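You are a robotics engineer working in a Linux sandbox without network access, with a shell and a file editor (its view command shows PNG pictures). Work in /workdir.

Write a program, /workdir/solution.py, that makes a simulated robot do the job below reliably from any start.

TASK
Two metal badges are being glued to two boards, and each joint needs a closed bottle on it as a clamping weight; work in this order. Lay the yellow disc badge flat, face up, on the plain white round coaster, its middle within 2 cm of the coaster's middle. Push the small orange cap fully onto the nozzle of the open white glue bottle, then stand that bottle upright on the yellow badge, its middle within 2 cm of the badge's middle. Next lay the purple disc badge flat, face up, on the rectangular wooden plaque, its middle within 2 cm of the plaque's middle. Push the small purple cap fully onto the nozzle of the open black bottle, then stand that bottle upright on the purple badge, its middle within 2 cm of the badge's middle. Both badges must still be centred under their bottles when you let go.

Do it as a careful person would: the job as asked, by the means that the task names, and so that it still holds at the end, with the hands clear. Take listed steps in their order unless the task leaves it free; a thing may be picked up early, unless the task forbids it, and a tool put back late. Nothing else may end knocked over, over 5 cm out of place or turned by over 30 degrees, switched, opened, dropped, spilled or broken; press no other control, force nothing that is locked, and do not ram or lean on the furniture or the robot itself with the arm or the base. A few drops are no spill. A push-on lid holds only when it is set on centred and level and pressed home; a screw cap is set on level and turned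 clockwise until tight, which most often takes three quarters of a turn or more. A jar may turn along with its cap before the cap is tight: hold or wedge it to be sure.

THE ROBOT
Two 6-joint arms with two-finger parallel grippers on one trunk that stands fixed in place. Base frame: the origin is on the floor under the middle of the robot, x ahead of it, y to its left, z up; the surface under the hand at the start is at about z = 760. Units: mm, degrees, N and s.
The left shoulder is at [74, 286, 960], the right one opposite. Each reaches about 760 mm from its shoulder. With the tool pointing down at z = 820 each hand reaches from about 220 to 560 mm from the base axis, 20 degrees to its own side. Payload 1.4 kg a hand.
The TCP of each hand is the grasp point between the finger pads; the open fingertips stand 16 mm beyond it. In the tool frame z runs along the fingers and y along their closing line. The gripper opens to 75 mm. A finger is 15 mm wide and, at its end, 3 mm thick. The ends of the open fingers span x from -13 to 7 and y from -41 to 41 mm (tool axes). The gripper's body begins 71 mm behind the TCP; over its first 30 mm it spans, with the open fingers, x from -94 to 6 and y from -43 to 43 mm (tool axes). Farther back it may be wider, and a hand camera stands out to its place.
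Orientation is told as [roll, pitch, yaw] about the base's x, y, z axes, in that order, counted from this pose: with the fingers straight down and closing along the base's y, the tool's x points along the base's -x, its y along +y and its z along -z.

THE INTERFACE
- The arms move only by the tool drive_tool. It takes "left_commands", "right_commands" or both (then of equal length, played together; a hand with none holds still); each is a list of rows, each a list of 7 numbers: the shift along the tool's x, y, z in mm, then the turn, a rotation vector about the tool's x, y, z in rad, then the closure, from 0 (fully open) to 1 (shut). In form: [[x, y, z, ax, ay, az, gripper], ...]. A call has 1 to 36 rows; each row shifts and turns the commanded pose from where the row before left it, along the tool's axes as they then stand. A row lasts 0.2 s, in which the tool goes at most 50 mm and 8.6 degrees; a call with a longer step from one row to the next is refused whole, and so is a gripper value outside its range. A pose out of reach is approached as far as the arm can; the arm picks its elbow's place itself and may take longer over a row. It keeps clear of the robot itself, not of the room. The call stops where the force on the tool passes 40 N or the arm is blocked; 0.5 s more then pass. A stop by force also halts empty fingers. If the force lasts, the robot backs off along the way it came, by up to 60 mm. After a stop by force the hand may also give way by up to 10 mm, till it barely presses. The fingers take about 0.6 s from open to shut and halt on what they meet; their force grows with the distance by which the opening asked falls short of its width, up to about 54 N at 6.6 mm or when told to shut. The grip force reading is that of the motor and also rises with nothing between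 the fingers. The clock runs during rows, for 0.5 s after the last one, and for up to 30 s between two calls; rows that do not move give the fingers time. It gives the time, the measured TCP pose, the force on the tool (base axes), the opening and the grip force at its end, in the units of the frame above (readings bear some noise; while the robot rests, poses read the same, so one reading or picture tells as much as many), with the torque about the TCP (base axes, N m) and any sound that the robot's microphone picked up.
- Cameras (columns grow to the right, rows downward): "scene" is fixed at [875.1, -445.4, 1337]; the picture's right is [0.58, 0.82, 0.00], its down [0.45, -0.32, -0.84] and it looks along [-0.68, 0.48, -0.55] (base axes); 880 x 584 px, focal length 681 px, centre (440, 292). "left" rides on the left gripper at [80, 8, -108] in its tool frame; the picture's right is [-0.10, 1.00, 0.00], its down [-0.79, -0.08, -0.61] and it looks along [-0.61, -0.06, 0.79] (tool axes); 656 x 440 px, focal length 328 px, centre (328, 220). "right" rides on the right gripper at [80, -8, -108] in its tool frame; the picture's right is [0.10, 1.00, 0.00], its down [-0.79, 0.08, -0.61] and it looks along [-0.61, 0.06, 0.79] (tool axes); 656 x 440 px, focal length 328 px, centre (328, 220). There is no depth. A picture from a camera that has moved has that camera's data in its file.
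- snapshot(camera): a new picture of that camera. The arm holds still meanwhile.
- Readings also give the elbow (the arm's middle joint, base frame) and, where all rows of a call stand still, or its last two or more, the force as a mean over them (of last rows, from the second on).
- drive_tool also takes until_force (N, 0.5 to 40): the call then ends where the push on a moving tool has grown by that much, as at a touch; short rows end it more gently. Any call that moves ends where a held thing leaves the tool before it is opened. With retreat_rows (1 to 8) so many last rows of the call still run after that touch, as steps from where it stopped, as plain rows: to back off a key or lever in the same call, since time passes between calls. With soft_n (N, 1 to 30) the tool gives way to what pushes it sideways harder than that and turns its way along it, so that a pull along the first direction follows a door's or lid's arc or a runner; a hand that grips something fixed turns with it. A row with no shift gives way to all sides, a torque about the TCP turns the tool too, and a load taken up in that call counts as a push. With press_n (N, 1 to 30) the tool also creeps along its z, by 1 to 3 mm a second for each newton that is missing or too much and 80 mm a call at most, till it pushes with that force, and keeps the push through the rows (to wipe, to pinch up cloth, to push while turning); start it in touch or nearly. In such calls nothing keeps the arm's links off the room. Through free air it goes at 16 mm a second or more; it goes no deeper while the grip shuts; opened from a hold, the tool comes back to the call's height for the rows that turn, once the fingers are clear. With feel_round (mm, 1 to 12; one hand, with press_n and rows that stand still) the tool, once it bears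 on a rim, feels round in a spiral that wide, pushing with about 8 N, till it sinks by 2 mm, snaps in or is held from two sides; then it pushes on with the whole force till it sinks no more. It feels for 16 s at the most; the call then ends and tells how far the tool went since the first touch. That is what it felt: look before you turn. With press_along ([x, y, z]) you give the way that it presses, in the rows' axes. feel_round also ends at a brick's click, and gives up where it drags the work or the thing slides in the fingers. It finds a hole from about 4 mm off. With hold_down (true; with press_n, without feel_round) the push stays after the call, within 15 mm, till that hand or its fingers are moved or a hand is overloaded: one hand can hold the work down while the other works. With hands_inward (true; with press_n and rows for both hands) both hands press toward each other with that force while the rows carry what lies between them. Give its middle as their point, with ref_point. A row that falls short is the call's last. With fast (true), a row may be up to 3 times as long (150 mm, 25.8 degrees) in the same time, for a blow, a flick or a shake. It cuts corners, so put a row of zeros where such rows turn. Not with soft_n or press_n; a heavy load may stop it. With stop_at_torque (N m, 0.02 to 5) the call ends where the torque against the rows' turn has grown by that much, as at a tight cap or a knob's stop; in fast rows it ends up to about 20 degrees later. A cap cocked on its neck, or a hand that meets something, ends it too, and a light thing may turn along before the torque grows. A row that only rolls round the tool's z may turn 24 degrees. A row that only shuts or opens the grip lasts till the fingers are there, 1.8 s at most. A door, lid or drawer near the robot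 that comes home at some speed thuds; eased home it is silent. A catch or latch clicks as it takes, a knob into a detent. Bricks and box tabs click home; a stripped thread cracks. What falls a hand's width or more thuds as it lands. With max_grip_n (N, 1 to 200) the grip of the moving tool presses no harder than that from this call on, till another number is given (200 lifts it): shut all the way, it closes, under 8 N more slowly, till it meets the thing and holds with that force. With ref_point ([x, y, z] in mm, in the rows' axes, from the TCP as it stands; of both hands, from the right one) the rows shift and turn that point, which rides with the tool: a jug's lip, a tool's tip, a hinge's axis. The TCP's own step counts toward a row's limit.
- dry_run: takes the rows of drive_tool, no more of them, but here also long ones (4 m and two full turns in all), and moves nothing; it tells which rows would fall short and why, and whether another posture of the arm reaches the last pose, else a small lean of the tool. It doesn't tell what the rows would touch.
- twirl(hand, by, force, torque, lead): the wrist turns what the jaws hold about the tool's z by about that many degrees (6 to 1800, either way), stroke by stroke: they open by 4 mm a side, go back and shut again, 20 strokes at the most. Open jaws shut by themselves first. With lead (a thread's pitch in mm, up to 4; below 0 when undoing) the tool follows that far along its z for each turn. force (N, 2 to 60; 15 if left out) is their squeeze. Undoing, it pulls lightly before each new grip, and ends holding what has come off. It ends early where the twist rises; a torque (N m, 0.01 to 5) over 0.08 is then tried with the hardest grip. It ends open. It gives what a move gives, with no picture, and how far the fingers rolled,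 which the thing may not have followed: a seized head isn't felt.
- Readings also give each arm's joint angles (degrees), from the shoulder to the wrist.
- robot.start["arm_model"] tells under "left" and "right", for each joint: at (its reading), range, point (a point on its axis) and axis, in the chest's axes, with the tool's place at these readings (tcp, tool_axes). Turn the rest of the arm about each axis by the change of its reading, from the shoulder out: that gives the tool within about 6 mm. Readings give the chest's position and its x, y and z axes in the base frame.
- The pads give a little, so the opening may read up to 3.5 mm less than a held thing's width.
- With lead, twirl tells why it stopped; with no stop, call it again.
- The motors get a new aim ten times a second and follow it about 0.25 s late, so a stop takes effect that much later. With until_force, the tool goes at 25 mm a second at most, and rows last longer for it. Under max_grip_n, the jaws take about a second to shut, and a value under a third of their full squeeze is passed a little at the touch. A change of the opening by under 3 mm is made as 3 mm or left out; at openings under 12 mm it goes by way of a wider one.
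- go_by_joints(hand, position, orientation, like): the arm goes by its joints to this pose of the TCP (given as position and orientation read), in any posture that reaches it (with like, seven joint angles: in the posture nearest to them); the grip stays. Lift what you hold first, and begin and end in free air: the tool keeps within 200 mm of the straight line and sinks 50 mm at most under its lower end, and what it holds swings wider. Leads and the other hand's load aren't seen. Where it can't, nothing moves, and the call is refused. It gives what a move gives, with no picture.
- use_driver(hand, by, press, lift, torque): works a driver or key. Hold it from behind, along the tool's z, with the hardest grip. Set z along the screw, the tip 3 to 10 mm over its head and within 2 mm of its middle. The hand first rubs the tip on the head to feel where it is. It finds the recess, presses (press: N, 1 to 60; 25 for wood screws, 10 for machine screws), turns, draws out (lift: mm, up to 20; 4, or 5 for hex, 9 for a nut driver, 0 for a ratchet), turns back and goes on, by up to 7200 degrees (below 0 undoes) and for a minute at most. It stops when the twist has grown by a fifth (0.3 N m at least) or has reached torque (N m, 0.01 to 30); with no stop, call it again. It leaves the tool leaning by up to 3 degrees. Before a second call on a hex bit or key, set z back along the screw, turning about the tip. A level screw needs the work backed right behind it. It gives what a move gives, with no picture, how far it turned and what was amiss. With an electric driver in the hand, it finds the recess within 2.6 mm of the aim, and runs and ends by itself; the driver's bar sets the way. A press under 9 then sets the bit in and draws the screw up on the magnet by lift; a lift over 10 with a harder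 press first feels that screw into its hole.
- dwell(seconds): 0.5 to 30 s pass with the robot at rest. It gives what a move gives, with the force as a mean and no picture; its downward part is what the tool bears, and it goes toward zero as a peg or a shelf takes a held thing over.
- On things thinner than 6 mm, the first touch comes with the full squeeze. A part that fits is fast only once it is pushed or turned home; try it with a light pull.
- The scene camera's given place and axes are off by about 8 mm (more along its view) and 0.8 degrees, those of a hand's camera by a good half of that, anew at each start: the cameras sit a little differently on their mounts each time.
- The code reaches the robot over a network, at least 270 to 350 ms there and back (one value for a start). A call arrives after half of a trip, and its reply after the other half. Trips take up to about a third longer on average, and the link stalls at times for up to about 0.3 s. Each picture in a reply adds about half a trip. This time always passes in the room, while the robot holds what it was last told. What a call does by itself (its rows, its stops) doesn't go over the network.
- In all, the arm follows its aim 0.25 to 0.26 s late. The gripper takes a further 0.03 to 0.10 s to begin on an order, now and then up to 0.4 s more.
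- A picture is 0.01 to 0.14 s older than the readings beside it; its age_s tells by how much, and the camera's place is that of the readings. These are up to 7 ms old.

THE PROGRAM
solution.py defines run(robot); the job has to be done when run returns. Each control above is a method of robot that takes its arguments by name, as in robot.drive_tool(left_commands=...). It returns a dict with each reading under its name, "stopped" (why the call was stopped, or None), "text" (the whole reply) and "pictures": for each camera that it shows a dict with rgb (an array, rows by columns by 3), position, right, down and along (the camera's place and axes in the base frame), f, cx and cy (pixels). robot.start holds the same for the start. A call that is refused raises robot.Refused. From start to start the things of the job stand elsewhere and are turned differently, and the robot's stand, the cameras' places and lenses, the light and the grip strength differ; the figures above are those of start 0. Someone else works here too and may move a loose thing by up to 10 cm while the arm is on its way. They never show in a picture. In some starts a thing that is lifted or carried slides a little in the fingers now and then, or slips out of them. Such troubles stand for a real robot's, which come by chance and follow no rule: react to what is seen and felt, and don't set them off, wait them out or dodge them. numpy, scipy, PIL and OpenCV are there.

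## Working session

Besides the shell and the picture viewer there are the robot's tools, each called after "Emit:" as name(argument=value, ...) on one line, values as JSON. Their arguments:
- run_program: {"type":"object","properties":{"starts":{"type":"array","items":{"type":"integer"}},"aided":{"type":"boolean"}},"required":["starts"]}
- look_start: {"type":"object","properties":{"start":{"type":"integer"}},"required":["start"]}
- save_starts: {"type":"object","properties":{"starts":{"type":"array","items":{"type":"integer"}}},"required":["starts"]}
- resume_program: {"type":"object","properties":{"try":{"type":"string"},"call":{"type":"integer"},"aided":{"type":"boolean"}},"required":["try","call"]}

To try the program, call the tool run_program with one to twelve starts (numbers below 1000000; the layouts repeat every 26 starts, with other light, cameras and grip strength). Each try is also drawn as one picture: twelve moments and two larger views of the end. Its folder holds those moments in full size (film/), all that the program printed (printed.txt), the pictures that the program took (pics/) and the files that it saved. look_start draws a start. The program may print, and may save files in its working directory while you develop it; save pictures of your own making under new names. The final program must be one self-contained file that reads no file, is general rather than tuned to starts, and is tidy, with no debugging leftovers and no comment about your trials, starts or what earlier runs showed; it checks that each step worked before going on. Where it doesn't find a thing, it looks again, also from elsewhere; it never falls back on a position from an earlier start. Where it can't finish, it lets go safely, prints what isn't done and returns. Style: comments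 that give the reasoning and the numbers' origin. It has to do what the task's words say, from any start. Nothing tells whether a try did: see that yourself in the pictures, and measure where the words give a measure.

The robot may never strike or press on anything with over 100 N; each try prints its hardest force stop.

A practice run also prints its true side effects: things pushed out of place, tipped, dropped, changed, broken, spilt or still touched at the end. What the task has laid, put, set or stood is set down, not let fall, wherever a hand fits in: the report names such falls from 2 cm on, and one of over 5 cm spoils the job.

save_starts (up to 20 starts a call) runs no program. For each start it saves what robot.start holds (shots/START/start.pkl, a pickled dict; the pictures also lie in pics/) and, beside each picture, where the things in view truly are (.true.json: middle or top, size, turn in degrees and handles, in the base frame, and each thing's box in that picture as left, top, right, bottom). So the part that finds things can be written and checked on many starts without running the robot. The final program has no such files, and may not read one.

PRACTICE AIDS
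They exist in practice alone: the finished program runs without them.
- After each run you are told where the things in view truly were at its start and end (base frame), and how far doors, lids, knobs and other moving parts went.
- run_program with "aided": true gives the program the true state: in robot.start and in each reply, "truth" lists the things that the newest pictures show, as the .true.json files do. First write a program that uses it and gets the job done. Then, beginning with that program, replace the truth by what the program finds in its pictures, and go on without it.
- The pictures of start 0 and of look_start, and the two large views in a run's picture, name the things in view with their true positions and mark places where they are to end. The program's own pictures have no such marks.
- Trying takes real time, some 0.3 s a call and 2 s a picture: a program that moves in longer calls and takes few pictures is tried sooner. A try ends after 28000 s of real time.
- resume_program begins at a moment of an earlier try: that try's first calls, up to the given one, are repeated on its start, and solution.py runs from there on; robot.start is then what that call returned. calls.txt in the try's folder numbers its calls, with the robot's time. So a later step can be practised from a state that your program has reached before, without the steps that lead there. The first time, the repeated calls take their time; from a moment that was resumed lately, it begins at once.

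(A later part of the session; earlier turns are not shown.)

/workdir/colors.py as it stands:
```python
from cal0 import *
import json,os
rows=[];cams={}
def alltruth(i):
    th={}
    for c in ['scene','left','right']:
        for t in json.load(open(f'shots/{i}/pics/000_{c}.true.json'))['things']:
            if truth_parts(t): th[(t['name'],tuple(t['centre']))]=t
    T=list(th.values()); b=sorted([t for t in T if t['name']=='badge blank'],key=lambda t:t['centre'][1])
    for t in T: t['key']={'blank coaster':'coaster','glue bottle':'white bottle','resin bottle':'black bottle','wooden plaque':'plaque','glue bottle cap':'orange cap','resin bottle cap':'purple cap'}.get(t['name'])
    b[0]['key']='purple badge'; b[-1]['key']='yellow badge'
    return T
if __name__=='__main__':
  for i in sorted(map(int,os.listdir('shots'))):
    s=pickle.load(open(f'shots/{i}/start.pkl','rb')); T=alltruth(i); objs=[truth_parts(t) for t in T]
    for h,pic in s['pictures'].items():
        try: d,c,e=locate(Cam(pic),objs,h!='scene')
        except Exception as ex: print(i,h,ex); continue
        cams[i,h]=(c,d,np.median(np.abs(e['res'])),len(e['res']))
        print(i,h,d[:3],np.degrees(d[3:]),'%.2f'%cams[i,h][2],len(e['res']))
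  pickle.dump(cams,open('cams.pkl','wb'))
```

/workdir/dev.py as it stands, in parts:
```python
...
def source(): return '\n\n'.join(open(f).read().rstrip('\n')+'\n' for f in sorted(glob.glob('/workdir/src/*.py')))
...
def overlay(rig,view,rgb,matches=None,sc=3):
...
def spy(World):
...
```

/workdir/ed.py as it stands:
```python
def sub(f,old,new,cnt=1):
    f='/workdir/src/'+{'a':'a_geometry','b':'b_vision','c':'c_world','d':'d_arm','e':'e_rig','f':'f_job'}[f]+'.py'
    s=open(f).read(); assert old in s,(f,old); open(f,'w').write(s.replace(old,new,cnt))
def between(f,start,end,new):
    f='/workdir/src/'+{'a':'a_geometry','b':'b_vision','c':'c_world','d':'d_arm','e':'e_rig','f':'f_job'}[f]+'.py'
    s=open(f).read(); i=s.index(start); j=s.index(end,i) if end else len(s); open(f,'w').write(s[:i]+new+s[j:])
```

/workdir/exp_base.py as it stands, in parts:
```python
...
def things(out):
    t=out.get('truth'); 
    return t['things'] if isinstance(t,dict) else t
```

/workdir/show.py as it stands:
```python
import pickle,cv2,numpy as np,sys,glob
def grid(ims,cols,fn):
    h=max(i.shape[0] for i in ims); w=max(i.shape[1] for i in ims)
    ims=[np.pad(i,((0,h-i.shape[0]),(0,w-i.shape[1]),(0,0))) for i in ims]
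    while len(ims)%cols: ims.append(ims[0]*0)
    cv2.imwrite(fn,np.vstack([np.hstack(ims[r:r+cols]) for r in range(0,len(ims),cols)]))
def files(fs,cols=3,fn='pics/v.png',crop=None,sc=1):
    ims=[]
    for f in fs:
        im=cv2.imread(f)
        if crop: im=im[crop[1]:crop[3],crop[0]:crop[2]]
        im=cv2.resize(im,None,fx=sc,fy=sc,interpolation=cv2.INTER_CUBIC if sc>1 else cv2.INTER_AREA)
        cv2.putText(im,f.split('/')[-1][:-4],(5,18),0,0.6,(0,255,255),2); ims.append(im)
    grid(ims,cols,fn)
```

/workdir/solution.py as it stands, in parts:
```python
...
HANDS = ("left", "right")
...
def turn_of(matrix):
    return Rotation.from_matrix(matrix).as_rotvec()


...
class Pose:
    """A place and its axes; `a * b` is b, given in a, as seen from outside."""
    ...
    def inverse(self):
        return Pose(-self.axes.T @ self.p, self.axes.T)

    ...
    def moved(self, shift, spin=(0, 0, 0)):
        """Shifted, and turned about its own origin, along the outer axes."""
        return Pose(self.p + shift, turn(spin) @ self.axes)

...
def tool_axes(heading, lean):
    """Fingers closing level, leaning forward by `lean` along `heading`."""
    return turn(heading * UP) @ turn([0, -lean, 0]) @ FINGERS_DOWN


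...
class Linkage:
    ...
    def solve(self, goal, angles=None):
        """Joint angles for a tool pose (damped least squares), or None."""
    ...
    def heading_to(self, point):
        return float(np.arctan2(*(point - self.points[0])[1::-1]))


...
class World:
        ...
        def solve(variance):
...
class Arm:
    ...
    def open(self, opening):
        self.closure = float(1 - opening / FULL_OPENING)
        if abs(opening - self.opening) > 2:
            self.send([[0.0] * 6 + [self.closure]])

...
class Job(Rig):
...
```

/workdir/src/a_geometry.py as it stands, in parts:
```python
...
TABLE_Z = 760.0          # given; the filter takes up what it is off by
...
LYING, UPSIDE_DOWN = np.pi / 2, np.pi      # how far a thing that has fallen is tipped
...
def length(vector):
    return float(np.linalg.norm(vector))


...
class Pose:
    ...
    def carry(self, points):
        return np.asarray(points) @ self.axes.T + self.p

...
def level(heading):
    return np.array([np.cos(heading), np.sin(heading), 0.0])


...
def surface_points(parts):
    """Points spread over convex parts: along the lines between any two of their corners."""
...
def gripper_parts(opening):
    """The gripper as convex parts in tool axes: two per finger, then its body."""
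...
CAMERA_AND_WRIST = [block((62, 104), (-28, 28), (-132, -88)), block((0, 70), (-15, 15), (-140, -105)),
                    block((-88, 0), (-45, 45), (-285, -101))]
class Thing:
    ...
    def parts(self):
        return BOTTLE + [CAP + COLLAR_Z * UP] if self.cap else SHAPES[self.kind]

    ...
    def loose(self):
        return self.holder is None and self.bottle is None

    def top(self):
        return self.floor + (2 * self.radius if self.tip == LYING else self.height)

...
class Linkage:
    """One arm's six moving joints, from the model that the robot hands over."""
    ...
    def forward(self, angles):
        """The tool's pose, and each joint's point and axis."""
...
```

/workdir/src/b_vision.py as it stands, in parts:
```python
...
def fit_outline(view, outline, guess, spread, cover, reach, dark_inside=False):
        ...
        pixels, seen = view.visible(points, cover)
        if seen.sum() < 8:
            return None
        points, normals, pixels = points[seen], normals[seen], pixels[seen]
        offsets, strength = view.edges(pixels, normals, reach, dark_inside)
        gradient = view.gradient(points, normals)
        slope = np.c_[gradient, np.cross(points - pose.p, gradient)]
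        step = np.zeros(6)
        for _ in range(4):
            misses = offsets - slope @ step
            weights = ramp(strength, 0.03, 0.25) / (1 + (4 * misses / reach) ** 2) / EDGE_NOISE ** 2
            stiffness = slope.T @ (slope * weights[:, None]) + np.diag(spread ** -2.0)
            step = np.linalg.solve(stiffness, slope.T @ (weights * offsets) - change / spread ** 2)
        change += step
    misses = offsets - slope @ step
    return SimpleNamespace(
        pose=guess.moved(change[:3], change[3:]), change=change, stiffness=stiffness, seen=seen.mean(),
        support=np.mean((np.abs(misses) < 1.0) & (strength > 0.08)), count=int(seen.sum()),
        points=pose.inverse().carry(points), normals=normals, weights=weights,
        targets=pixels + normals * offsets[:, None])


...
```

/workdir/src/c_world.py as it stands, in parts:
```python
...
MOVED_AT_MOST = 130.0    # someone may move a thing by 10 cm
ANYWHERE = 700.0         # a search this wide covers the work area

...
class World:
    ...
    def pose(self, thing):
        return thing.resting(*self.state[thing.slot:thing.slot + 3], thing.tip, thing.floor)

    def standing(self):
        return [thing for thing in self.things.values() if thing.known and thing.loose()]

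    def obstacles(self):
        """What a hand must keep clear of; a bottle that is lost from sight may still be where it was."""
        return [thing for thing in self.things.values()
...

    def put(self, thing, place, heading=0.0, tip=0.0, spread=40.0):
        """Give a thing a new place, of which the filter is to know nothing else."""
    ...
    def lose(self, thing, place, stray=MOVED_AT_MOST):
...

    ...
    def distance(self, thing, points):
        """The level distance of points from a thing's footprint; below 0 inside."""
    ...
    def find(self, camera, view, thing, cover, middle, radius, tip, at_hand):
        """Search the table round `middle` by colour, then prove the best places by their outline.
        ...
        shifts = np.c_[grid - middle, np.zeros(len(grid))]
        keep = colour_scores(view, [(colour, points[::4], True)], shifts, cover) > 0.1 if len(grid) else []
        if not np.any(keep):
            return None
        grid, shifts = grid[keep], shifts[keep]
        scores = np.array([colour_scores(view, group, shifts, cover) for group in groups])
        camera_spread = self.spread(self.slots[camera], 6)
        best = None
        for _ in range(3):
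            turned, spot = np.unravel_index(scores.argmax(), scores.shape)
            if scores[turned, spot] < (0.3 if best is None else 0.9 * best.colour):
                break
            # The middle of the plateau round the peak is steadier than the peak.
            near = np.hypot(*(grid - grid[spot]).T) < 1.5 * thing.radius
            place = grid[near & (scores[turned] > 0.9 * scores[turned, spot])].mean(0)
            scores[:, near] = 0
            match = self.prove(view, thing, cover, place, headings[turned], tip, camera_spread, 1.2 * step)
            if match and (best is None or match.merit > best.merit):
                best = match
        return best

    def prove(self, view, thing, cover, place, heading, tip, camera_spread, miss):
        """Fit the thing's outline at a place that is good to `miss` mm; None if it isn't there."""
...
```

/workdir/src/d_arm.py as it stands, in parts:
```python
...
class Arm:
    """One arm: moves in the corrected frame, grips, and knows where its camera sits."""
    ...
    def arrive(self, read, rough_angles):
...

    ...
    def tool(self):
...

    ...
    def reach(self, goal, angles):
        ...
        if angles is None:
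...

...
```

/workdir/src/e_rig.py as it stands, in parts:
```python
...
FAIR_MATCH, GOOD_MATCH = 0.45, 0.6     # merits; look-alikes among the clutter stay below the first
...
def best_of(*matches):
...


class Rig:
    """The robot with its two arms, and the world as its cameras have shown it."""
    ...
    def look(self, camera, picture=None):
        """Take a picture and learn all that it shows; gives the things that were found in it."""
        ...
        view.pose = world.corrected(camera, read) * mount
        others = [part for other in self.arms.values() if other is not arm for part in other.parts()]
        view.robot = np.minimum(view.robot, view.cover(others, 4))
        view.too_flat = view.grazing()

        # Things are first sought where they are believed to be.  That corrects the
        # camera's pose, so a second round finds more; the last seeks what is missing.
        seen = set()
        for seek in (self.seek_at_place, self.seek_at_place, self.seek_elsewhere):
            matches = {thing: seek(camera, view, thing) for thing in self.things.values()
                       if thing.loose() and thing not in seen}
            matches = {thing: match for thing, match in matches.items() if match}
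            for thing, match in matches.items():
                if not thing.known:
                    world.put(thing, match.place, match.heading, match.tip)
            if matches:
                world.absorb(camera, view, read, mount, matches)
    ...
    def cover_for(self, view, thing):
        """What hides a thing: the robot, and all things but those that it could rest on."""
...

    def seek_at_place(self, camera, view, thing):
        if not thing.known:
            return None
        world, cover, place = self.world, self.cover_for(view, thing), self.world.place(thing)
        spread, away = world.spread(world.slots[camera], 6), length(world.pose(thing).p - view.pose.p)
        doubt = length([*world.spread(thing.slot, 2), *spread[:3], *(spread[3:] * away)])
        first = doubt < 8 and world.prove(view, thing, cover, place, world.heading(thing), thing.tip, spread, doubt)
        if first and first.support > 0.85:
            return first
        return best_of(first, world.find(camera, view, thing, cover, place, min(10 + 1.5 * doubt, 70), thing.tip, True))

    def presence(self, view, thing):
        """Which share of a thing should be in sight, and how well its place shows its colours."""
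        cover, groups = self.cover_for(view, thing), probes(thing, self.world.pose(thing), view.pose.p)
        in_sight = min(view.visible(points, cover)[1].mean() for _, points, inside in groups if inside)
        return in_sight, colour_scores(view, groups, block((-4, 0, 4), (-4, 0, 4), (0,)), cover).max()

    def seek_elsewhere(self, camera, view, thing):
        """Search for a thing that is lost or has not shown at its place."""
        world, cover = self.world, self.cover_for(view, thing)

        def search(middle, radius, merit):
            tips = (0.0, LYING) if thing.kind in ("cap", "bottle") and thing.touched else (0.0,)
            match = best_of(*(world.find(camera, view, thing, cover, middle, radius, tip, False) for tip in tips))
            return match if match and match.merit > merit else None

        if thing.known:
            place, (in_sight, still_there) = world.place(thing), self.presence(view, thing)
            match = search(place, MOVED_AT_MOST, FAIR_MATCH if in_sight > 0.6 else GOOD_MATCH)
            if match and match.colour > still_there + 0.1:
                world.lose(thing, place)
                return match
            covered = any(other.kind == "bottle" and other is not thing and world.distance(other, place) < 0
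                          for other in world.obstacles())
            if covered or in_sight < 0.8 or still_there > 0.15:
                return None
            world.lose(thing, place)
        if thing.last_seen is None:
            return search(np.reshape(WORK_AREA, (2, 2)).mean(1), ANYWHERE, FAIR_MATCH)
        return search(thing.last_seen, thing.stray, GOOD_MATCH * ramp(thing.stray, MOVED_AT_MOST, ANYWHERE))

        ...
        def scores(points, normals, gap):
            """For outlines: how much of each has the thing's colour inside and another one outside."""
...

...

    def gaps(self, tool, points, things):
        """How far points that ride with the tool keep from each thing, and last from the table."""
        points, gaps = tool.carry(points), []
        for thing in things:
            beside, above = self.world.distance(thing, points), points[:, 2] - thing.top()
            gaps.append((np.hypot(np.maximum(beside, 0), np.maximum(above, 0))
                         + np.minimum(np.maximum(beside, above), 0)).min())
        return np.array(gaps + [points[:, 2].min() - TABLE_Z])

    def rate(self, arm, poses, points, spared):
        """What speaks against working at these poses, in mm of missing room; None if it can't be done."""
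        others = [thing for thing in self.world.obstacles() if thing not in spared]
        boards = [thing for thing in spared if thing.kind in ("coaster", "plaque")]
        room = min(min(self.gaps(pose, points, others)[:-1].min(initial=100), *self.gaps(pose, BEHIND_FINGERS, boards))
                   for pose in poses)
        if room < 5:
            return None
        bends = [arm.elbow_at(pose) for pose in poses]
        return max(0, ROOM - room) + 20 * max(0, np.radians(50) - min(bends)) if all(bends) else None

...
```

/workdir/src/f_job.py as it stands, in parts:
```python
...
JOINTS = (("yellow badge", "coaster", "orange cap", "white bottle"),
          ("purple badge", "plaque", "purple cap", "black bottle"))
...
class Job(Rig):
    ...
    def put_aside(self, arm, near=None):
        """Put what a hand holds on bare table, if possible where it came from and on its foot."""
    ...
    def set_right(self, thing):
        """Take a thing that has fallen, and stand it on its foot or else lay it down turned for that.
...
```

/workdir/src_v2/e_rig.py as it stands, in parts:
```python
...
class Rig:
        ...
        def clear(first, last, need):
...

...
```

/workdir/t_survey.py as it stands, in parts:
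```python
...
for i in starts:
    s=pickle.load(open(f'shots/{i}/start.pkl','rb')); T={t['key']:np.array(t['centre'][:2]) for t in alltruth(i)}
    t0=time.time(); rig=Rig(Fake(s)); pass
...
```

View /workdir/pics/v.png

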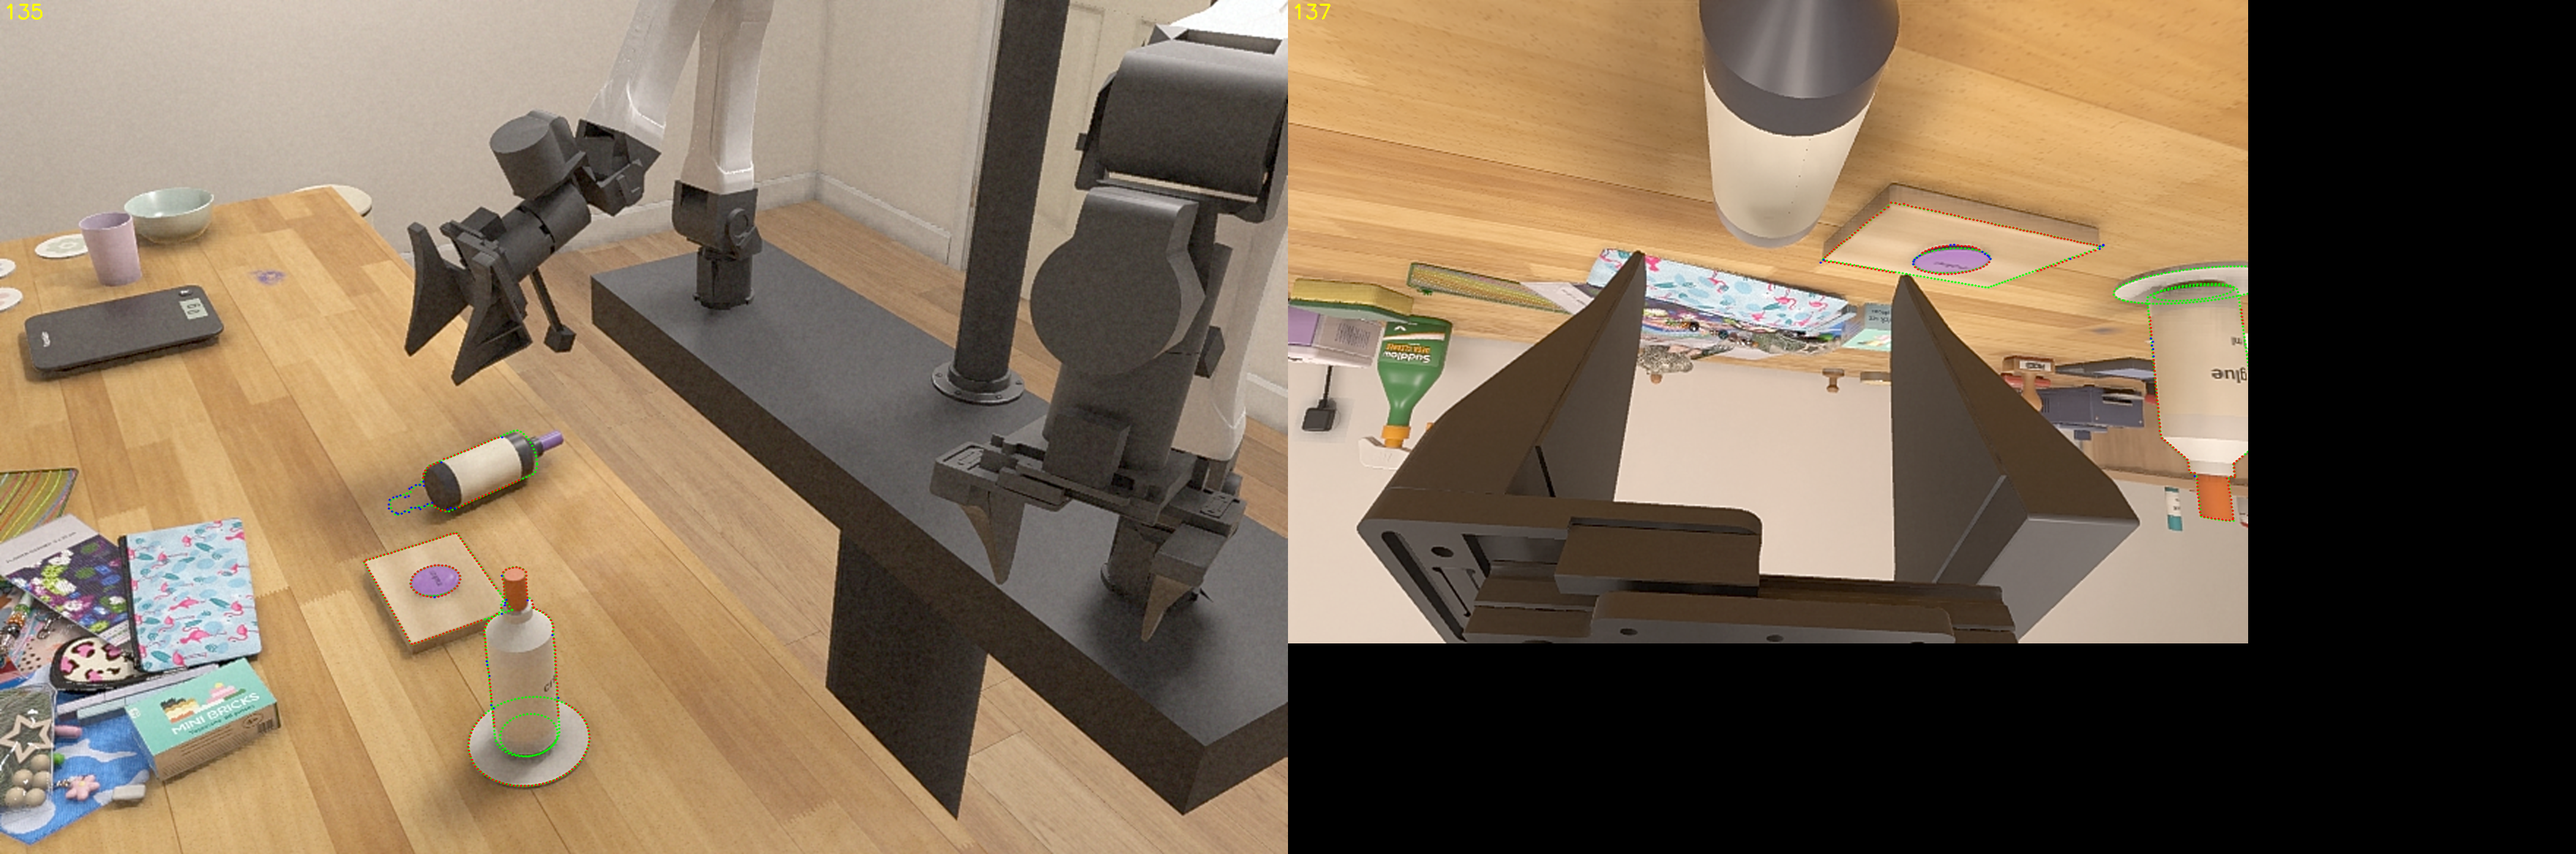

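```bash
cd /workdir && python3 - <<'E'
from dev import *
s=source()+'''

import pickle
def run(robot):
    job=Job(robot); out=[]
    for hand in HANDS:
        arm=job.arms[hand]; sg=1 if hand=='left' else -1
        for y,z,lean,swing in product((300,180,40,-60),(780,850,950),(0,15,40),(0,50)):
            if hand=='right' and (y not in (300,40) or z==950): continue
            p=np.array([400.0,sg*y,z]); heading=arm.linkage.heading_to(p*[0.7,1,1])+np.radians(swing*sg)*(y<200)
            if y>200 and swing: heading=np.radians(sg*60)
            first=Pose(p,tool_axes(heading,np.radians(lean)))
            if arm.linkage.solve(first) is None: continue
            poses=[arm.read]+[first.moved([-8.0*k,0,0]) for k in range(35)]
            rows=[[*map(float,(a.inverse()*b).p),*map(float,turn_of((a.inverse()*b).axes)),0.0] for a,b in zip(poses,poses[1:])]
            try: text=robot.dry_run(**{hand+'_commands':rows})['text']
            except robot.Refused as e: text='REFUSED '+str(e)
            out.append((hand,p,heading,lean,text))
    pickle.dump(out,open('dry.pkl','wb')); print(len(out),out[0][-1][-900:])
'''
open('solution.py','w').write(s)
E
```

```text
(no output)
```

Emit:
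run_program(starts=[0], aided=true)

```text
start 0: the program ran to its end; ended at 31 s after 88 calls; force stops 0; side effects: none; picture: runs/018_start0/film.png
truly, at the start (base frame, mm): badge blank middle [360.0, 70.0, 763.0], turned -90.0 degrees; blank coaster middle [450.0, 30.0, 762.0], turned -90.0 degrees; glue bottle middle [450.0, 150.0, 832.0], turned -90.0 degrees; badge blank middle [350.0, -220.0, 763.0], turned -90.0 degrees; wooden plaque middle [450.0, -170.0, 767.0], turned -90.0 degrees; resin bottle middle [450.0, -310.0, 832.0], turned -90.0 degrees; resin bottle cap middle [350.0, -30.0, 773.0], turned -90.0 degrees; glue bottle cap middle [350.0, -110.0, 773.0], turned -90.0 degrees; flamingo pencil pouch flap middle [640.0, -278.0, 773.0], turned to -0.0 degrees (shut 0.0, open 40.0); toy brick box middle [659.0, -102.0, 775.0], turned -170.0 degrees; square highlighter middle [681.0, -150.0, 767.0], turned 87.0 degrees; flamingo pencil pouch zip slider middle [696.0, -181.0, 785.0], slid to 0.0 (shut 0.0, open 209.0); square highlighter middle [690.0, -162.0, 767.0], turned 88.0 degrees; order card middle [570.0, 260.0, 760.0], turned -86.0 degrees
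truly, at the end (base frame, mm): badge blank middle [360.0, 70.0, 763.0], turned -90.0 degrees; blank coaster middle [450.0, 30.0, 762.0], turned -90.0 degrees; glue bottle middle [450.0, 150.0, 832.0], turned -90.0 degrees; badge blank middle [350.0, -220.0, 763.0], turned -90.0 degrees; wooden plaque middle [450.0, -170.0, 767.0], turned -90.0 degrees; resin bottle middle [450.0, -310.0, 832.0], turned -90.0 degrees; resin bottle cap middle [350.0, -30.0, 773.0], turned -90.0 degrees; glue bottle cap middle [350.0, -110.0, 773.0], turned -90.0 degrees; flamingo pencil pouch flap middle [640.0, -278.0, 773.0], turned to -0.0 degrees (shut 0.0, open 40.0); toy brick box middle [659.0, -102.0, 775.0], turned -170.0 degrees; square highlighter middle [681.0, -150.0, 767.0], turned 87.0 degrees; flamingo pencil pouch zip slider middle [696.0, -181.0, 785.0], slid to 0.0 (shut 0.0, open 209.0); square highlighter middle [690.0, -162.0, 767.0], turned 88.0 degrees; order card middle [570.0, 260.0, 760.0], turned -86.0 degrees
truly, parts that move: flamingo pencil pouch flap turns from 0 (shut) to 40 (open) degrees: -0 at the start, -0 to -0 on the way, -0 at the end; flamingo pencil pouch zip slider slides from 0 (shut) to 209 (open) mm: 0 at the start, 0 to 0 on the way, 0 at the end
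88 left hand would fall short: row 27, 28, 29, 30, 31, 32, 33, 34, 35 (row 27: the arm would meet the robot's body; short by 10.0 mm and 0.0 degrees; no clear posture reaches the last pose from here)
```

```bash
cd /workdir && cat > t_dry.py <<'E'
from dev import *
exec(source()); import re
np.set_printoptions(precision=0,suppress=True,linewidth=200)
D=pickle.load(open('runs/018_start0/dry.pkl','rb')); s=pickle.load(open('shots/0/start.pkl','rb'))
pts=surface_points(CAMERA_AND_WRIST+gripper_parts(75))
for hand,p,heading,lean,text in D:
    if hand=='right': continue
    m=re.search(r'\(row (\d+): ([^;]*); short by ([\d.]+)',text); L=Linkage(s,hand)
    if not m: print(hand[0],p[1:],round(np.degrees(heading)),lean,'free'); continue
    k=int(m[1])-1; pose=Pose(p-[8*k,0,0],tool_axes(heading,np.radians(lean))); a=L.solve(pose)
    P=pose.carry(pts); cam=pose.carry([80,8,-108]); low=P[P[:,2]<900]
    print(hand[0],pose.p,round(np.degrees(heading)),lean,m[2][-14:],'cam',cam,'r %.0f'%length((cam-L.points[0])[:2]),'minx low %.0f'%(low[:,0].min() if len(low) else 0),None if a is None else np.degrees(a))
E
python3 t_dry.py
```

```text
l [192. 300. 780.] 0 0 e robot's body cam [112. 308. 888.] r 53 minx low 88 [ -0.   2. 156.  22.  90.   0.]
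l [216. 300. 780.] 60 0 e robot's body cam [169. 235. 888.] r 127 minx low 140 [-12.   3. 155.  22.  90.  48.]
l [224. 300. 780.] 0 15 e robot's body cam [119. 308. 864.] r 59 minx low 89 [ -0.  -7. 163.   9.  90.   0.]
l [224. 300. 780.] 60 15 e robot's body cam [164. 213. 864.] r 136 minx low 132 [  0.  -5. 160.  17. 103.  59.]
l [312. 300. 780.] 0 40 e robot's body cam [181. 308. 811.] r 121 minx low 147 [  0.   2. 168. -30.  90.   0.]
l [256. 300. 780.] 60 40 e robot's body cam [184. 191. 811.] r 165 minx low 149 [ 22.   2. 160.  11. 129.  79.]
l [224. 300. 850.] 0 0 e robot's body cam [144. 308. 958.] r 84 minx low 216 [ -0.  -6. 141.  45.  90.   0.]
l [200. 300. 850.] 60 0 e robot's body cam [153. 235. 958.] r 114 minx low 144 [-13. -16. 149.  47.  90.  47.]
l [248. 300. 850.] 0 15 e robot's body cam [143. 308. 934.] r 83 minx low 228 [ -0. -16. 148.  33.  90.   0.]
l [200. 300. 850.] 60 15 e robot's body cam [140. 213. 934.] r 119 minx low 138 [  0. -28. 154.  46. 103.  59.]
l [256. 300. 850.] 0 40 e robot's body cam [125. 308. 881.] r 66 minx low 91 [  0. -43. 168.  15.  90.   0.]
l [208. 300. 850.] 60 40 e robot's body cam [136. 191. 881.] r 133 minx low 101 [ 30. -26. 158.  48. 130.  89.]
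l [152. 300. 950.] 0 0 e robot's body cam [  72.  308. 1058.] r 14 minx low 0 [ -0. -31. 134.  77.  90.   0.]
l [160. 300. 950.] 60 0 e robot's body cam [ 113.  235. 1058.] r 84 minx low 0 [-17. -33. 135.  78.  90.  43.]
l [192. 300. 950.] 0 15 e robot's body cam [  87.  308. 1034.] r 28 minx low 0 [  0. -37. 136.  66.  90.   0.]
l [168. 300. 950.] 60 15 e robot's body cam [ 108.  213. 1034.] r 100 minx low 0 [  0. -41. 136.  77. 103.  59.]
l [272. 300. 950.] 0 40 e robot's body cam [141. 308. 981.] r 82 minx low 0 [  0. -43. 145.  38.  90.   0.]
l [176. 300. 950.] 60 40 e robot's body cam [104. 191. 981.] r 118 minx low 0 [ 39. -38. 139.  86. 129. 101.]
l [192. 180. 780.] -29 0 e robot's body cam [126. 225. 888.] r 99 minx low 87 [ 40.  10. 146.  24.  90.  11.]
l [184. 180. 780.] 21 0 e robot's body cam [107. 158. 888.] r 149 minx low 77 [ 32.   5. 152.  23.  90.  54.]
l [256. 180. 780.] -29 15 e robot's body cam [167. 237. 864.] r 124 minx low 124 [ 31.   7. 148.   9.  91.   3.]
l [264. 180. 780.] 21 15 e robot's body cam [163. 149. 864.] r 183 minx low 128 [ 31.  10. 145.  16. 102.  51.]
l [296. 180. 780.] -29 40 e robot's body cam [185. 250. 811.] r 135 minx low 138 [ 26.   5. 165. -30.  89.  -2.]
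l [312. 180. 780.] 21 40 e robot's body cam [187. 140. 811.] r 205 minx low 149 [ 39.  12. 150.  -5. 124.  53.]
l [184. 180. 850.] -29 0 e robot's body cam [118. 225. 958.] r 94 minx low 148 [ 41.  -4. 140.  44.  90.  12.]
l [176. 180. 850.] 21 0 e robot's body cam [ 99. 158. 958.] r 147 minx low 147 [ 34. -11. 145.  45.  90.  55.]
l [208. 180. 850.] -29 15 e robot's body cam [119. 237. 934.] r 86 minx low 162 [ 39. -15. 148.  33.  93.  10.]
l [184. 180. 850.] 21 15 e robot's body cam [ 83. 149. 934.] r 153 minx low 144 [ 44. -18. 149.  42. 104.  65.]
l [232. 180. 850.] -29 40 e robot's body cam [121. 250. 881.] r 79 minx low 74 [ 38. -37. 166.  11.  96.   7.]
l [184. 180. 850.] 21 40 e robot's body cam [ 59. 140. 881.] r 160 minx low 21 [ 69. -17. 152.  45. 130.  91.]
l [180. 950.] -29 0 free
l [180. 950.] 21 0 free
l [180. 950.] -29 15 free
l [180. 950.] 21 15 free
l [240. 180. 950.] -29 40 e robot's body cam [129. 250. 981.] r 85 minx low 0 [ 36. -42. 144.  38.  95.   6.]
l [180. 950.] 21 40 free
l [208.  40. 780.] -50 0 e robot's body cam [162. 106. 888.] r 219 minx low 119 [ 59.  30. 115.  35.  90.   9.]
l [168.  40. 780.] 0 0 e robot's body cam [ 88.  48. 888.] r 254 minx low 64 [ 60.  24. 126.  30.  90.  60.]
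l [232.  40. 780.] -50 15 e robot's body cam [170. 126. 864.] r 206 minx low 124 [ 57.  22. 128.  15.  92.   7.]
l [184.  40. 780.] 0 15 e robot's body cam [ 79.  48. 864.] r 253 minx low 49 [ 65.  19. 131.  23. 104.  64.]
l [256.  40. 780.] -50 40 e robot's body cam [178. 145. 811.] r 195 minx low 128 [ 54.  15. 151. -26.  93.   3.]
l [312.  40. 780.] 0 40 e robot's body cam [181.  47. 811.] r 280 minx low 147 [ 56.  24. 131.  -1. 122.  48.]
l [192.  40. 850.] -50 0 e robot's body cam [146. 106. 958.] r 212 minx low 141 [ 61.  20. 111.  48.  90.  12.]
l [160.  40. 850.] 0 0 e robot's body cam [ 80.  48. 958.] r 253 minx low 152 [ 61.  13. 121.  46.  90.  61.]
l [192.  40. 850.] -50 15 e robot's body cam [130. 126. 934.] r 188 minx low 134 [ 63.   8. 127.  31.  93.  13.]
l [168.  40. 850.] 0 15 e robot's body cam [ 63.  48. 934.] r 252 minx low 148 [ 68.   8. 126.  40. 104.  67.]
l [200.  40. 850.] -50 40 e robot's body cam [122. 145. 881.] r 167 minx low 72 [ 66.  -8. 151.  -1. 100.  12.]
l [168.  40. 850.] 0 40 e robot's body cam [ 37.  47. 881.] r 254 minx low 3 [ 82.   6. 132.  35. 130.  80.]
l [ 40. 950.] -50 15 free
l [ 40. 950.] 0 15 free
l [ 40. 950.] -50 40 free
l [ 40. 950.] 0 40 free
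l [176. -60. 780.] -9 0 e robot's body cam [ 98. -40. 888.] r 342 minx low 69 [66. 40. 97. 42. 90. 58.]
l [224. -60. 780.] -59 15 e robot's body cam [176.  34. 864.] r 290 minx low 130 [ 66.  36. 105.  25.  92.   7.]
l [264. -60. 780.] -9 15 e robot's body cam [161. -36. 864.] r 351 minx low 127 [ 61.  40.  97.  34. 102.  51.]
l [240. -60. 780.] -59 40 e robot's body cam [179.  56. 811.] r 272 minx low 130 [ 65.  26. 132. -18.  94.   5.]
l [312. -60. 780.] -9 40 e robot's body cam [184. -33. 811.] r 355 minx low 145 [ 63.  36. 111.   7. 121.  47.]
l [200. -60. 850.] -59 15 e robot's body cam [152.  34. 934.] r 281 minx low 139 [ 69.  26. 102.  37.  93.  10.]
l [168. -60. 850.] -9 15 e robot's body cam [ 65. -36. 934.] r 336 minx low 140 [ 73.  26. 101.  46. 104.  64.]
l [208. -60. 850.] -59 40 e robot's body cam [147.  56. 881.] r 259 minx low 98 [ 70.  11. 131.  -1.  97.   9.]
l [176. -60. 850.] -9 40 e robot's body cam [ 48. -33. 881.] r 333 minx low 9 [ 83.  22. 112.  33. 128.  70.]
l [-60. 950.] -59 15 free
l [-60. 950.] -59 40 free
l [128. -60. 950.] -9 40 e robot's body cam [ -0. -33. 981.] r 338 minx low 0 [ 91.  16.  96.  62. 130.  80.]
```

```bash
cd /workdir && python3 - <<'E'
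from ed import *
between('e','    def gaps(self, tool, points, things):','    def rate(','''    def gaps(self, tool, points, things):
        """How far points that ride with the tool keep from each thing, from the robot, and last from the table."""
        points = tool.carry(points)
        x, y, z = points.T
        shoulder = self.arms["left"].linkage.points[0]
        # (how far beside, how far above) for each.  The shelf under the shoulders and the
        # shoulders' housings were measured by where the arm refuses to go.
        apart = [(self.world.distance(thing, points), z - thing.top()) for thing in things]
        apart += [(x - 150, z - 850), (np.hypot(x - shoulder[0], np.abs(y) - shoulder[1]) - 62, z - 1030)]
        gaps = [(np.hypot(np.maximum(beside, 0), np.maximum(above, 0)) + np.minimum(np.maximum(beside, above), 0)).min()
                for beside, above in apart]
        return np.array(gaps + [z.min() - TABLE_Z])

''')
sub('e','[:-1].min(initial=100)','[:-1].min()')
between('c','        for _ in range(3):\n            turned, spot','            match = self.prove(view, thing, cover, place, headings','''        for _ in range(4):
            turned, spot = np.unravel_index(scores.argmax(), scores.shape)
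            if scores[turned, spot] < (0.9 * best.colour if best and best.support > 0.85 else 0.3):
                break
            # The middle of the plateau round the peak is steadier than the peak.
            near = np.hypot(*(grid - grid[spot]).T) < 1.5 * thing.radius
            place = grid[near & (scores[turned] > 0.9 * scores[turned, spot])].mean(0)
            scores[np.ix_(np.cos(np.subtract(headings, headings[turned])) > 0.5, near)] = 0
''')
E
cat > t_plaque.py <<'E'
from dev import *
exec(source())
class Fake:
    def __init__(s,st): s.start=st
s=pickle.load(open(f'shots/{sys.argv[1]}/start.pkl','rb')); rig=Rig(Fake(s)); rec=spy(World); ims=[]
for c in ('scene','left','right'):
    rec.clear(); seen=rig.look(c,s['pictures'][c]); print(c,[(t.name,round(m.support,2),round(m.seen,2),round(m.merit,2)) for t,m in rec.items()], rig.world.place(rig.things['plaque']))
    ims.append(overlay(rig,rig.views[c],s['pictures'][c]['rgb'],rec,1))
from show import grid; grid(ims,2,'pics/v.png')
E
python3 t_plaque.py 2
```

```text
scene [('white bottle', np.float64(0.99), np.float64(0.95), np.float64(0.91)), ('black bottle', np.float64(0.96), np.float64(1.0), np.float64(0.94)), ('orange cap', np.float64(1.0), np.float64(1.0), np.float64(0.97)), ('purple cap', np.float64(1.0), np.float64(1.0), np.float64(0.95)), ('yellow badge', np.float64(1.0), np.float64(1.0), np.float64(0.72)), ('purple badge', np.float64(1.0), np.float64(1.0), np.float64(0.88)), ('coaster', np.float64(1.0), np.float64(1.0), np.float64(1.0))] [0. 0.]
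left [('black bottle', np.float64(0.99), np.float64(1.0), np.float64(0.76)), ('orange cap', np.float64(1.0), np.float64(1.0), np.float64(1.0)), ('purple cap', np.float64(1.0), np.float64(1.0), np.float64(1.0)), ('yellow badge', np.float64(1.0), np.float64(1.0), np.float64(1.0)), ('purple badge', np.float64(1.0), np.float64(1.0), np.float64(1.0)), ('coaster', np.float64(1.0), np.float64(1.0), np.float64(1.0)), ('plaque', np.float64(0.98), np.float64(0.56), np.float64(0.65))] [496.92325776 -67.88473621]
right [('white bottle', np.float64(0.94), np.float64(1.0), np.float64(0.62)), ('orange cap', np.float64(1.0), np.float64(1.0), np.float64(1.0)), ('purple cap', np.float64(1.0), np.float64(1.0), np.float64(1.0)), ('yellow badge', np.float64(1.0), np.float64(1.0), np.float64(1.0)), ('purple badge', np.float64(1.0), np.float64(1.0), np.float64(1.0)), ('plaque', np.float64(1.0), np.float64(1.0), np.float64(1.0)), ('coaster', np.float64(1.0), np.float64(0.41), np.float64(0.5))] [497.87187168 -69.3873808 ]
```

View /workdir/pics/v.png

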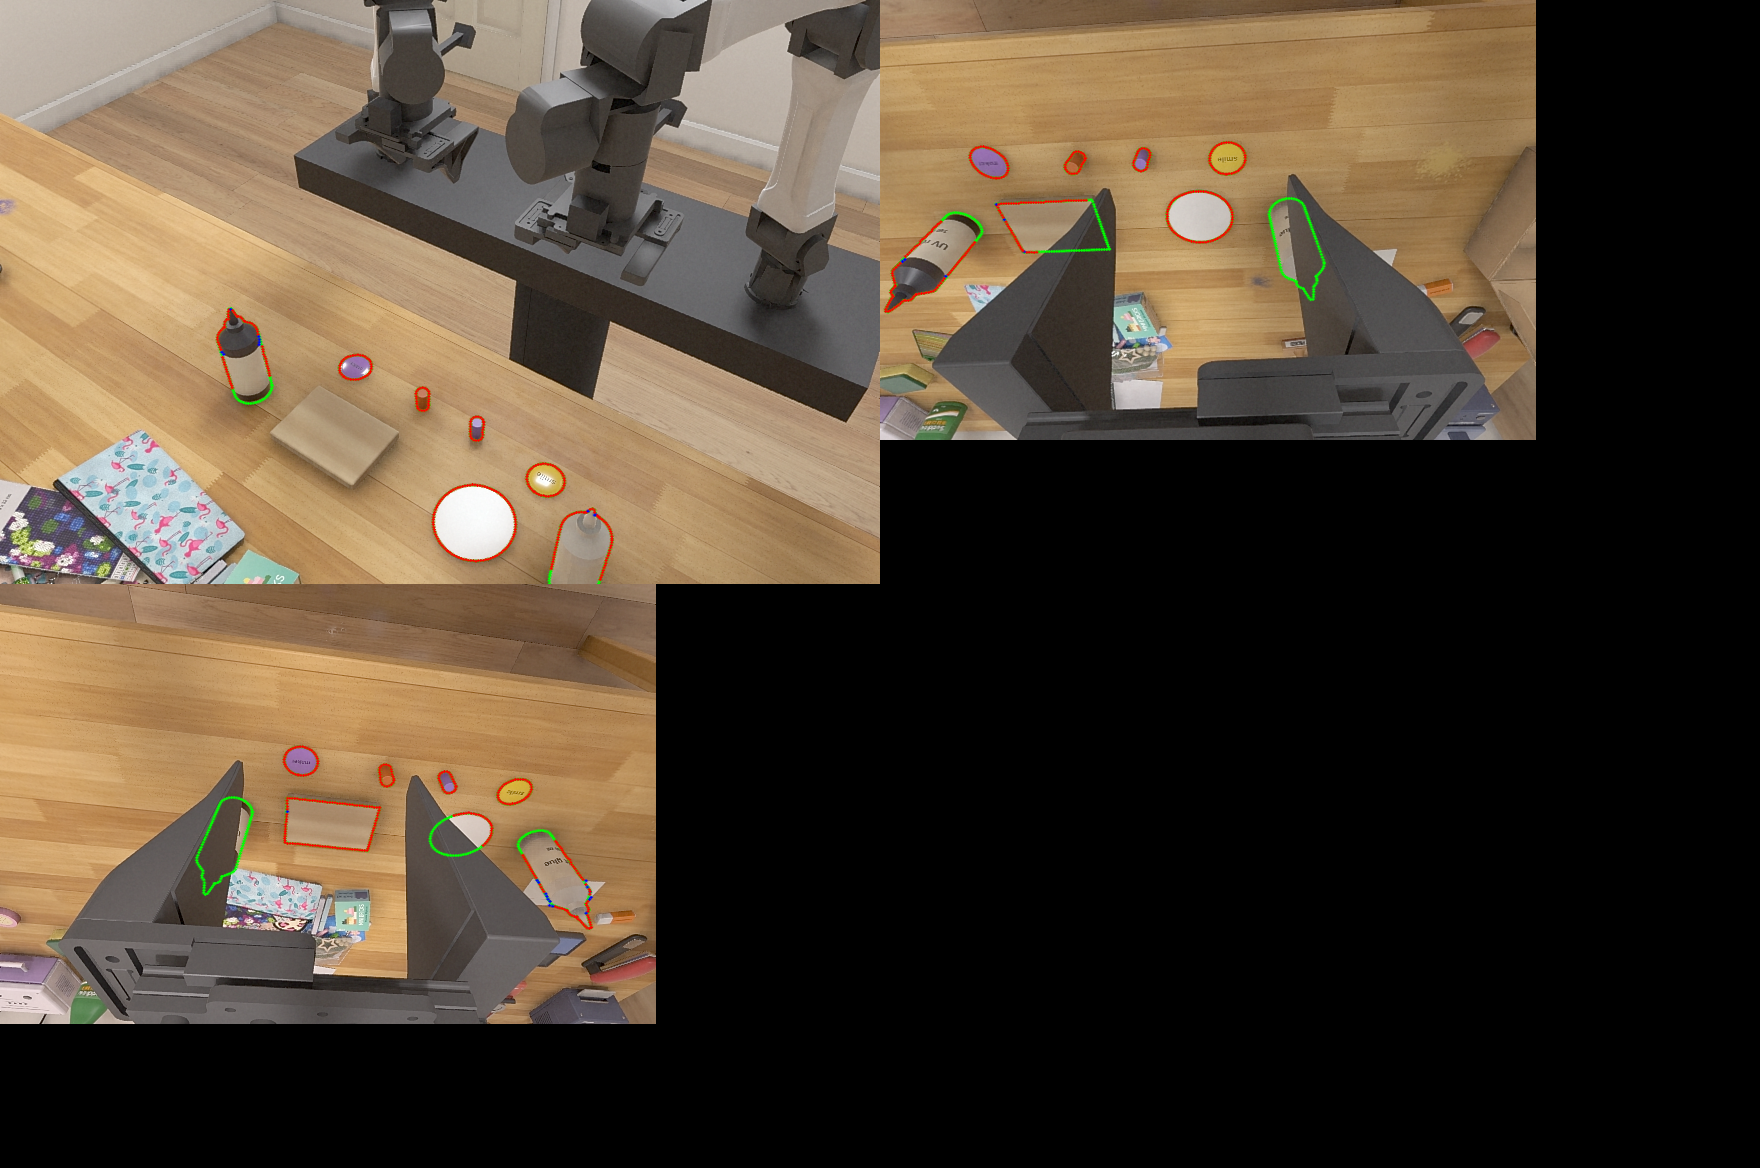

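```bash
cd /workdir && python3 - <<'E'
from ed import *
sub('e','for seek in (self.seek_at_place, self.seek_at_place, self.seek_elsewhere):','for seek in (self.seek_at_place, self.seek_at_place, self.seek_anew):')
between('e','    def seek_at_place(','    def presence(','''    def seek_at_place(self, camera, view, thing, support=CLEAR_OUTLINE):
        if not thing.known:
            return None
        world, cover, place = self.world, self.cover_for(view, thing), self.world.place(thing)
        spread, away = world.spread(world.slots[camera], 6), length(world.pose(thing).p - view.pose.p)
        doubt = length([*world.spread(thing.slot, 2), *spread[:3], *(spread[3:] * away)])
        match = doubt < 8 and world.prove(view, thing, cover, place, world.heading(thing), thing.tip, spread, doubt)
        if not match or match.support < CLEAR_OUTLINE:
            radius = min(10 + 1.5 * doubt, 70)
            match = best_of(match, world.find(camera, view, thing, cover, place, radius, thing.tip, True))
        return match if match and match.support >= support else None

''')
sub('e','''    def seek_elsewhere(self, camera, view, thing):
        """Search for a thing that is lost or has not shown at its place."""''','''    def seek_anew(self, camera, view, thing):
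        """Search for a thing that is lost or has not shown clearly at its place."""''')
between('e','            match = search(place, MOVED_AT_MOST','            world.lose(thing, place)\n        if thing.last_seen is None','''            here = self.seek_at_place(camera, view, thing, support=0)
            match = search(place, MOVED_AT_MOST, FAIR_MATCH if in_sight > 0.6 else GOOD_MATCH)
            if match and (match.merit > here.merit + 0.1 if here else match.colour > still_there + 0.1):
                world.lose(thing, place)
                return match
            covered = any(other.kind == "bottle" and other is not thing and world.distance(other, place) < 0
                          for other in world.obstacles())
            if here or covered or in_sight < 0.8 or still_there > 0.15:
                return here
''')
sub('c','best.support > 0.85 else','best.support > CLEAR_OUTLINE else')
sub('c','''ANYWHERE = 700.0 ''','''CLEAR_OUTLINE = 0.85     # the share of an outline that has edges, in most true matches and in no false one
ANYWHERE = 700.0 ''')
E
python3 t_survey.py 2>&1 | grep -v "unknown \[\] {}" | cut -c1-200
cat > t_fallen.py <<'E'
"""Planner coverage for fallen things, with a perfect kinematic robot."""
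from dev import *
exec(source()); from colors import alltruth
np.set_printoptions(precision=0,suppress=True,linewidth=200)
class Fake:
    def __init__(s,st): s.start=st
class Sim(Job):
    def look(s,camera,picture=None): return Job.look(s,camera,picture) if picture else set(s.world.standing())
    def see(s,arm,thing): pass
    def lower(s,arm,pose,early=()): arm.move(pose)
def move(s,*goals,pace=0,touching=False):
    a=s.angles
    for g in goals: a=s.reach(g,a)
    s.arrive(s.linkage.forward(a)[0],a)
Arm.move=move; Arm.relax=lambda s:None; Arm.settle=lambda s,g,t:None
def op(s,o): s.opening=o
Arm.open=op
def shut(s,f): s.opening=2*CUR.radius-1
Arm.shut=shut
import io,contextlib
rng=np.random.default_rng(int(sys.argv[2])); kind=sys.argv[1]; res=[]
for n in range(int(sys.argv[3])):
    i=rng.integers(26); st=pickle.load(open(f'shots/{i}/start.pkl','rb')); J=Sim(Fake(st))
    for c in ('scene','left','right'): J.look(c,st['pictures'][c])
    T=J.things; W=J.world; second=rng.random()<.5
    for k,(b,bo,c,bt) in enumerate(JOINTS[:1+second]):
        W.put(T[b],W.place(T[bo]),spread=1)
        if kind=='bottle' or k<second: T[c].bottle,T[bt].cap=T[bt],T[c]
        if k<second: W.put(T[bt],W.place(T[bo]),spread=1)
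    CUR=T[c] if kind=='cap' else T[bt]; a,b_=W.place(CUR),W.place(T[bt] if kind=='cap' else T[bo]); CUR.taken_from=a
    tip=UPSIDE_DOWN if kind=='cap' and rng.random()<.15 else LYING
    while True:
        h=rng.uniform(0,2*np.pi); p=a+(b_-a)*rng.random()*(.7 if kind=='bottle' else 1)+rng.normal(0,25,2)+(kind=='bottle')*85*level(h)[:2]
        W.put(CUR,p,h,tip,spread=1); pts=W.pose(CUR).carry(np.vstack(CUR.parts()))
        if all(W.distance(o,pts).min()>0 for o in W.standing() if o is not CUR): break
    log=[]; t0=time.time()
    for k in range(6):
        try:
            with contextlib.redirect_stdout(io.StringIO()):
                held=[x for x in J.arms.values() if x.held]
                J.put_aside(held[0]) if held else J.set_right(CUR)
            log.append('%d@%d'%(np.degrees(CUR.tip),np.degrees(W.heading(CUR))%360))
        except Setback as e:
            log.append(str(e)[-26:]); J.setbacks+=1; CUR.known=True
        if CUR.loose() and not CUR.tip: break
    ok=CUR.loose() and not CUR.tip; res.append(ok)
    print('OK ' if ok else 'BAD',i,CUR.name,p,'tip %d h %d'%(np.degrees(tip),np.degrees(h)),log[:4],'%.0fs'%(time.time()-t0),flush=True)
print(sum(res),len(res))
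E
(timeout 500 python3 t_fallen.py cap 1 24 > /tmp/c.txt 2>&1 &) ; timeout 500 python3 t_fallen.py bottle 1 16 > /tmp/b.txt 2>&1; sleep 20; cat /tmp/c.txt /tmp/b.txt | cut -c1-190
```

```text
5 True [8, 8, 7] off [0.6 2.8] unknown [] {'black bottle': [-3.0, 0.0]} 1.2s
29 True [7, 7, 7] off [-5.2  3.8] unknown ['black bottle'] {} 1.1s
38 True [7, 3, 4] off [4.1 4. ] unknown ['white bottle'] {} 1.1s
BAD 12 orange cap [494. -38.] tip 180 h 341 ['90@28', '90@294', 'right hand has no free way', 'right hand has no free way'] 21s
BAD 13 purple cap [ 488. -162.] tip 90 h 9 ['nd can take the purple cap', 'nd can take the purple cap', 'nd can take the purple cap', 'nd can take the purple cap'] 0s
BAD 11 purple cap [369.  52.] tip 90 h 48 ['90@26', '90@26', '90@26', '90@26'] 9s
OK  20 orange cap [374. 198.] tip 90 h 174 ['0@254'] 1s
BAD 7 purple cap [392. -61.] tip 90 h 288 ['nd can take the purple cap', 'nd can take the purple cap', 'nd can take the purple cap', 'nd can take the purple cap'] 0s
OK  14 orange cap [429. 120.] tip 90 h 169 ['0@41'] 0s
BAD 6 orange cap [440. 140.] tip 90 h 54 ['90@67', '90@67', '90@67', '90@67'] 21s
OK  18 orange cap [408. 227.] tip 180 h 242 ['90@128', '0@36'] 5s
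BAD 1 purple cap [487. -49.] tip 90 h 64 ['nd can take the purple cap', 'nd can take the purple cap', 'nd can take the purple cap', 'nd can take the purple cap'] 0s
BAD 17 purple cap [397. -76.] tip 180 h 227 ['90@23', '90@31', '90@31', '90@31'] 11s
OK  4 orange cap [392.  58.] tip 90 h 291 ['0@335'] 0s
OK  11 orange cap [360. 106.] tip 90 h 92 ['0@39'] 0s
BAD 12 white bottle [626. 153.] tip 90 h 51 [' can take the white bottle', ' can take the white bottle', ' can take the white bottle', ' can take the white bottle'] 2s
OK  13 white bottle [436. 247.] tip 90 h 147 ['0@86'] 1s
BAD 21 black bottle [ 535. -209.] tip 90 h 283 ['90@90', '90@90', '90@90', '90@90'] 5s
OK  13 black bottle [ 346. -156.] tip 90 h 174 ['0@50'] 1s
OK  7 black bottle [ 500. -281.] tip 90 h 302 ['90@97', '0@254'] 3s
BAD 14 black bottle [ 545. -188.] tip 90 h 295 ['90@93', '90@93', '90@93', '90@93'] 9s
OK  14 black bottle [ 419. -109.] tip 90 h 169 ['0@221'] 1s
BAD 20 white bottle [479. 120.] tip 90 h 289 [' can take the white bottle', ' can take the white bottle', ' can take the white bottle', ' can take the white bottle'] 1s
OK  8 black bottle [ 397. -261.] tip 90 h 212 ['0@101'] 1s
OK  23 white bottle [538. 195.] tip 90 h 318 ['90@258', 't reach where it should go', '0@338'] 3s
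OK  23 white bottle [442. 328.] tip 90 h 114 ['0@99'] 1s
OK  5 black bottle [ 328. -217.] tip 90 h 195 ['0@112'] 1s
BAD 3 black bottle [400. -83.] tip 90 h 135 [' can take the black bottle', ' can take the black bottle', ' can take the black bottle', ' can take the black bottle'] 0s
OK  6 white bottle [410. 363.] tip 90 h 132 ['0@105'] 1s
OK  4 black bottle [ 445. -259.] tip 90 h 273 ['0@101'] 1s
BAD 8 white bottle [556. 246.] tip 90 h 27 ['90@73', '90@73', '90@73', '90@73'] 19s
10 16
```

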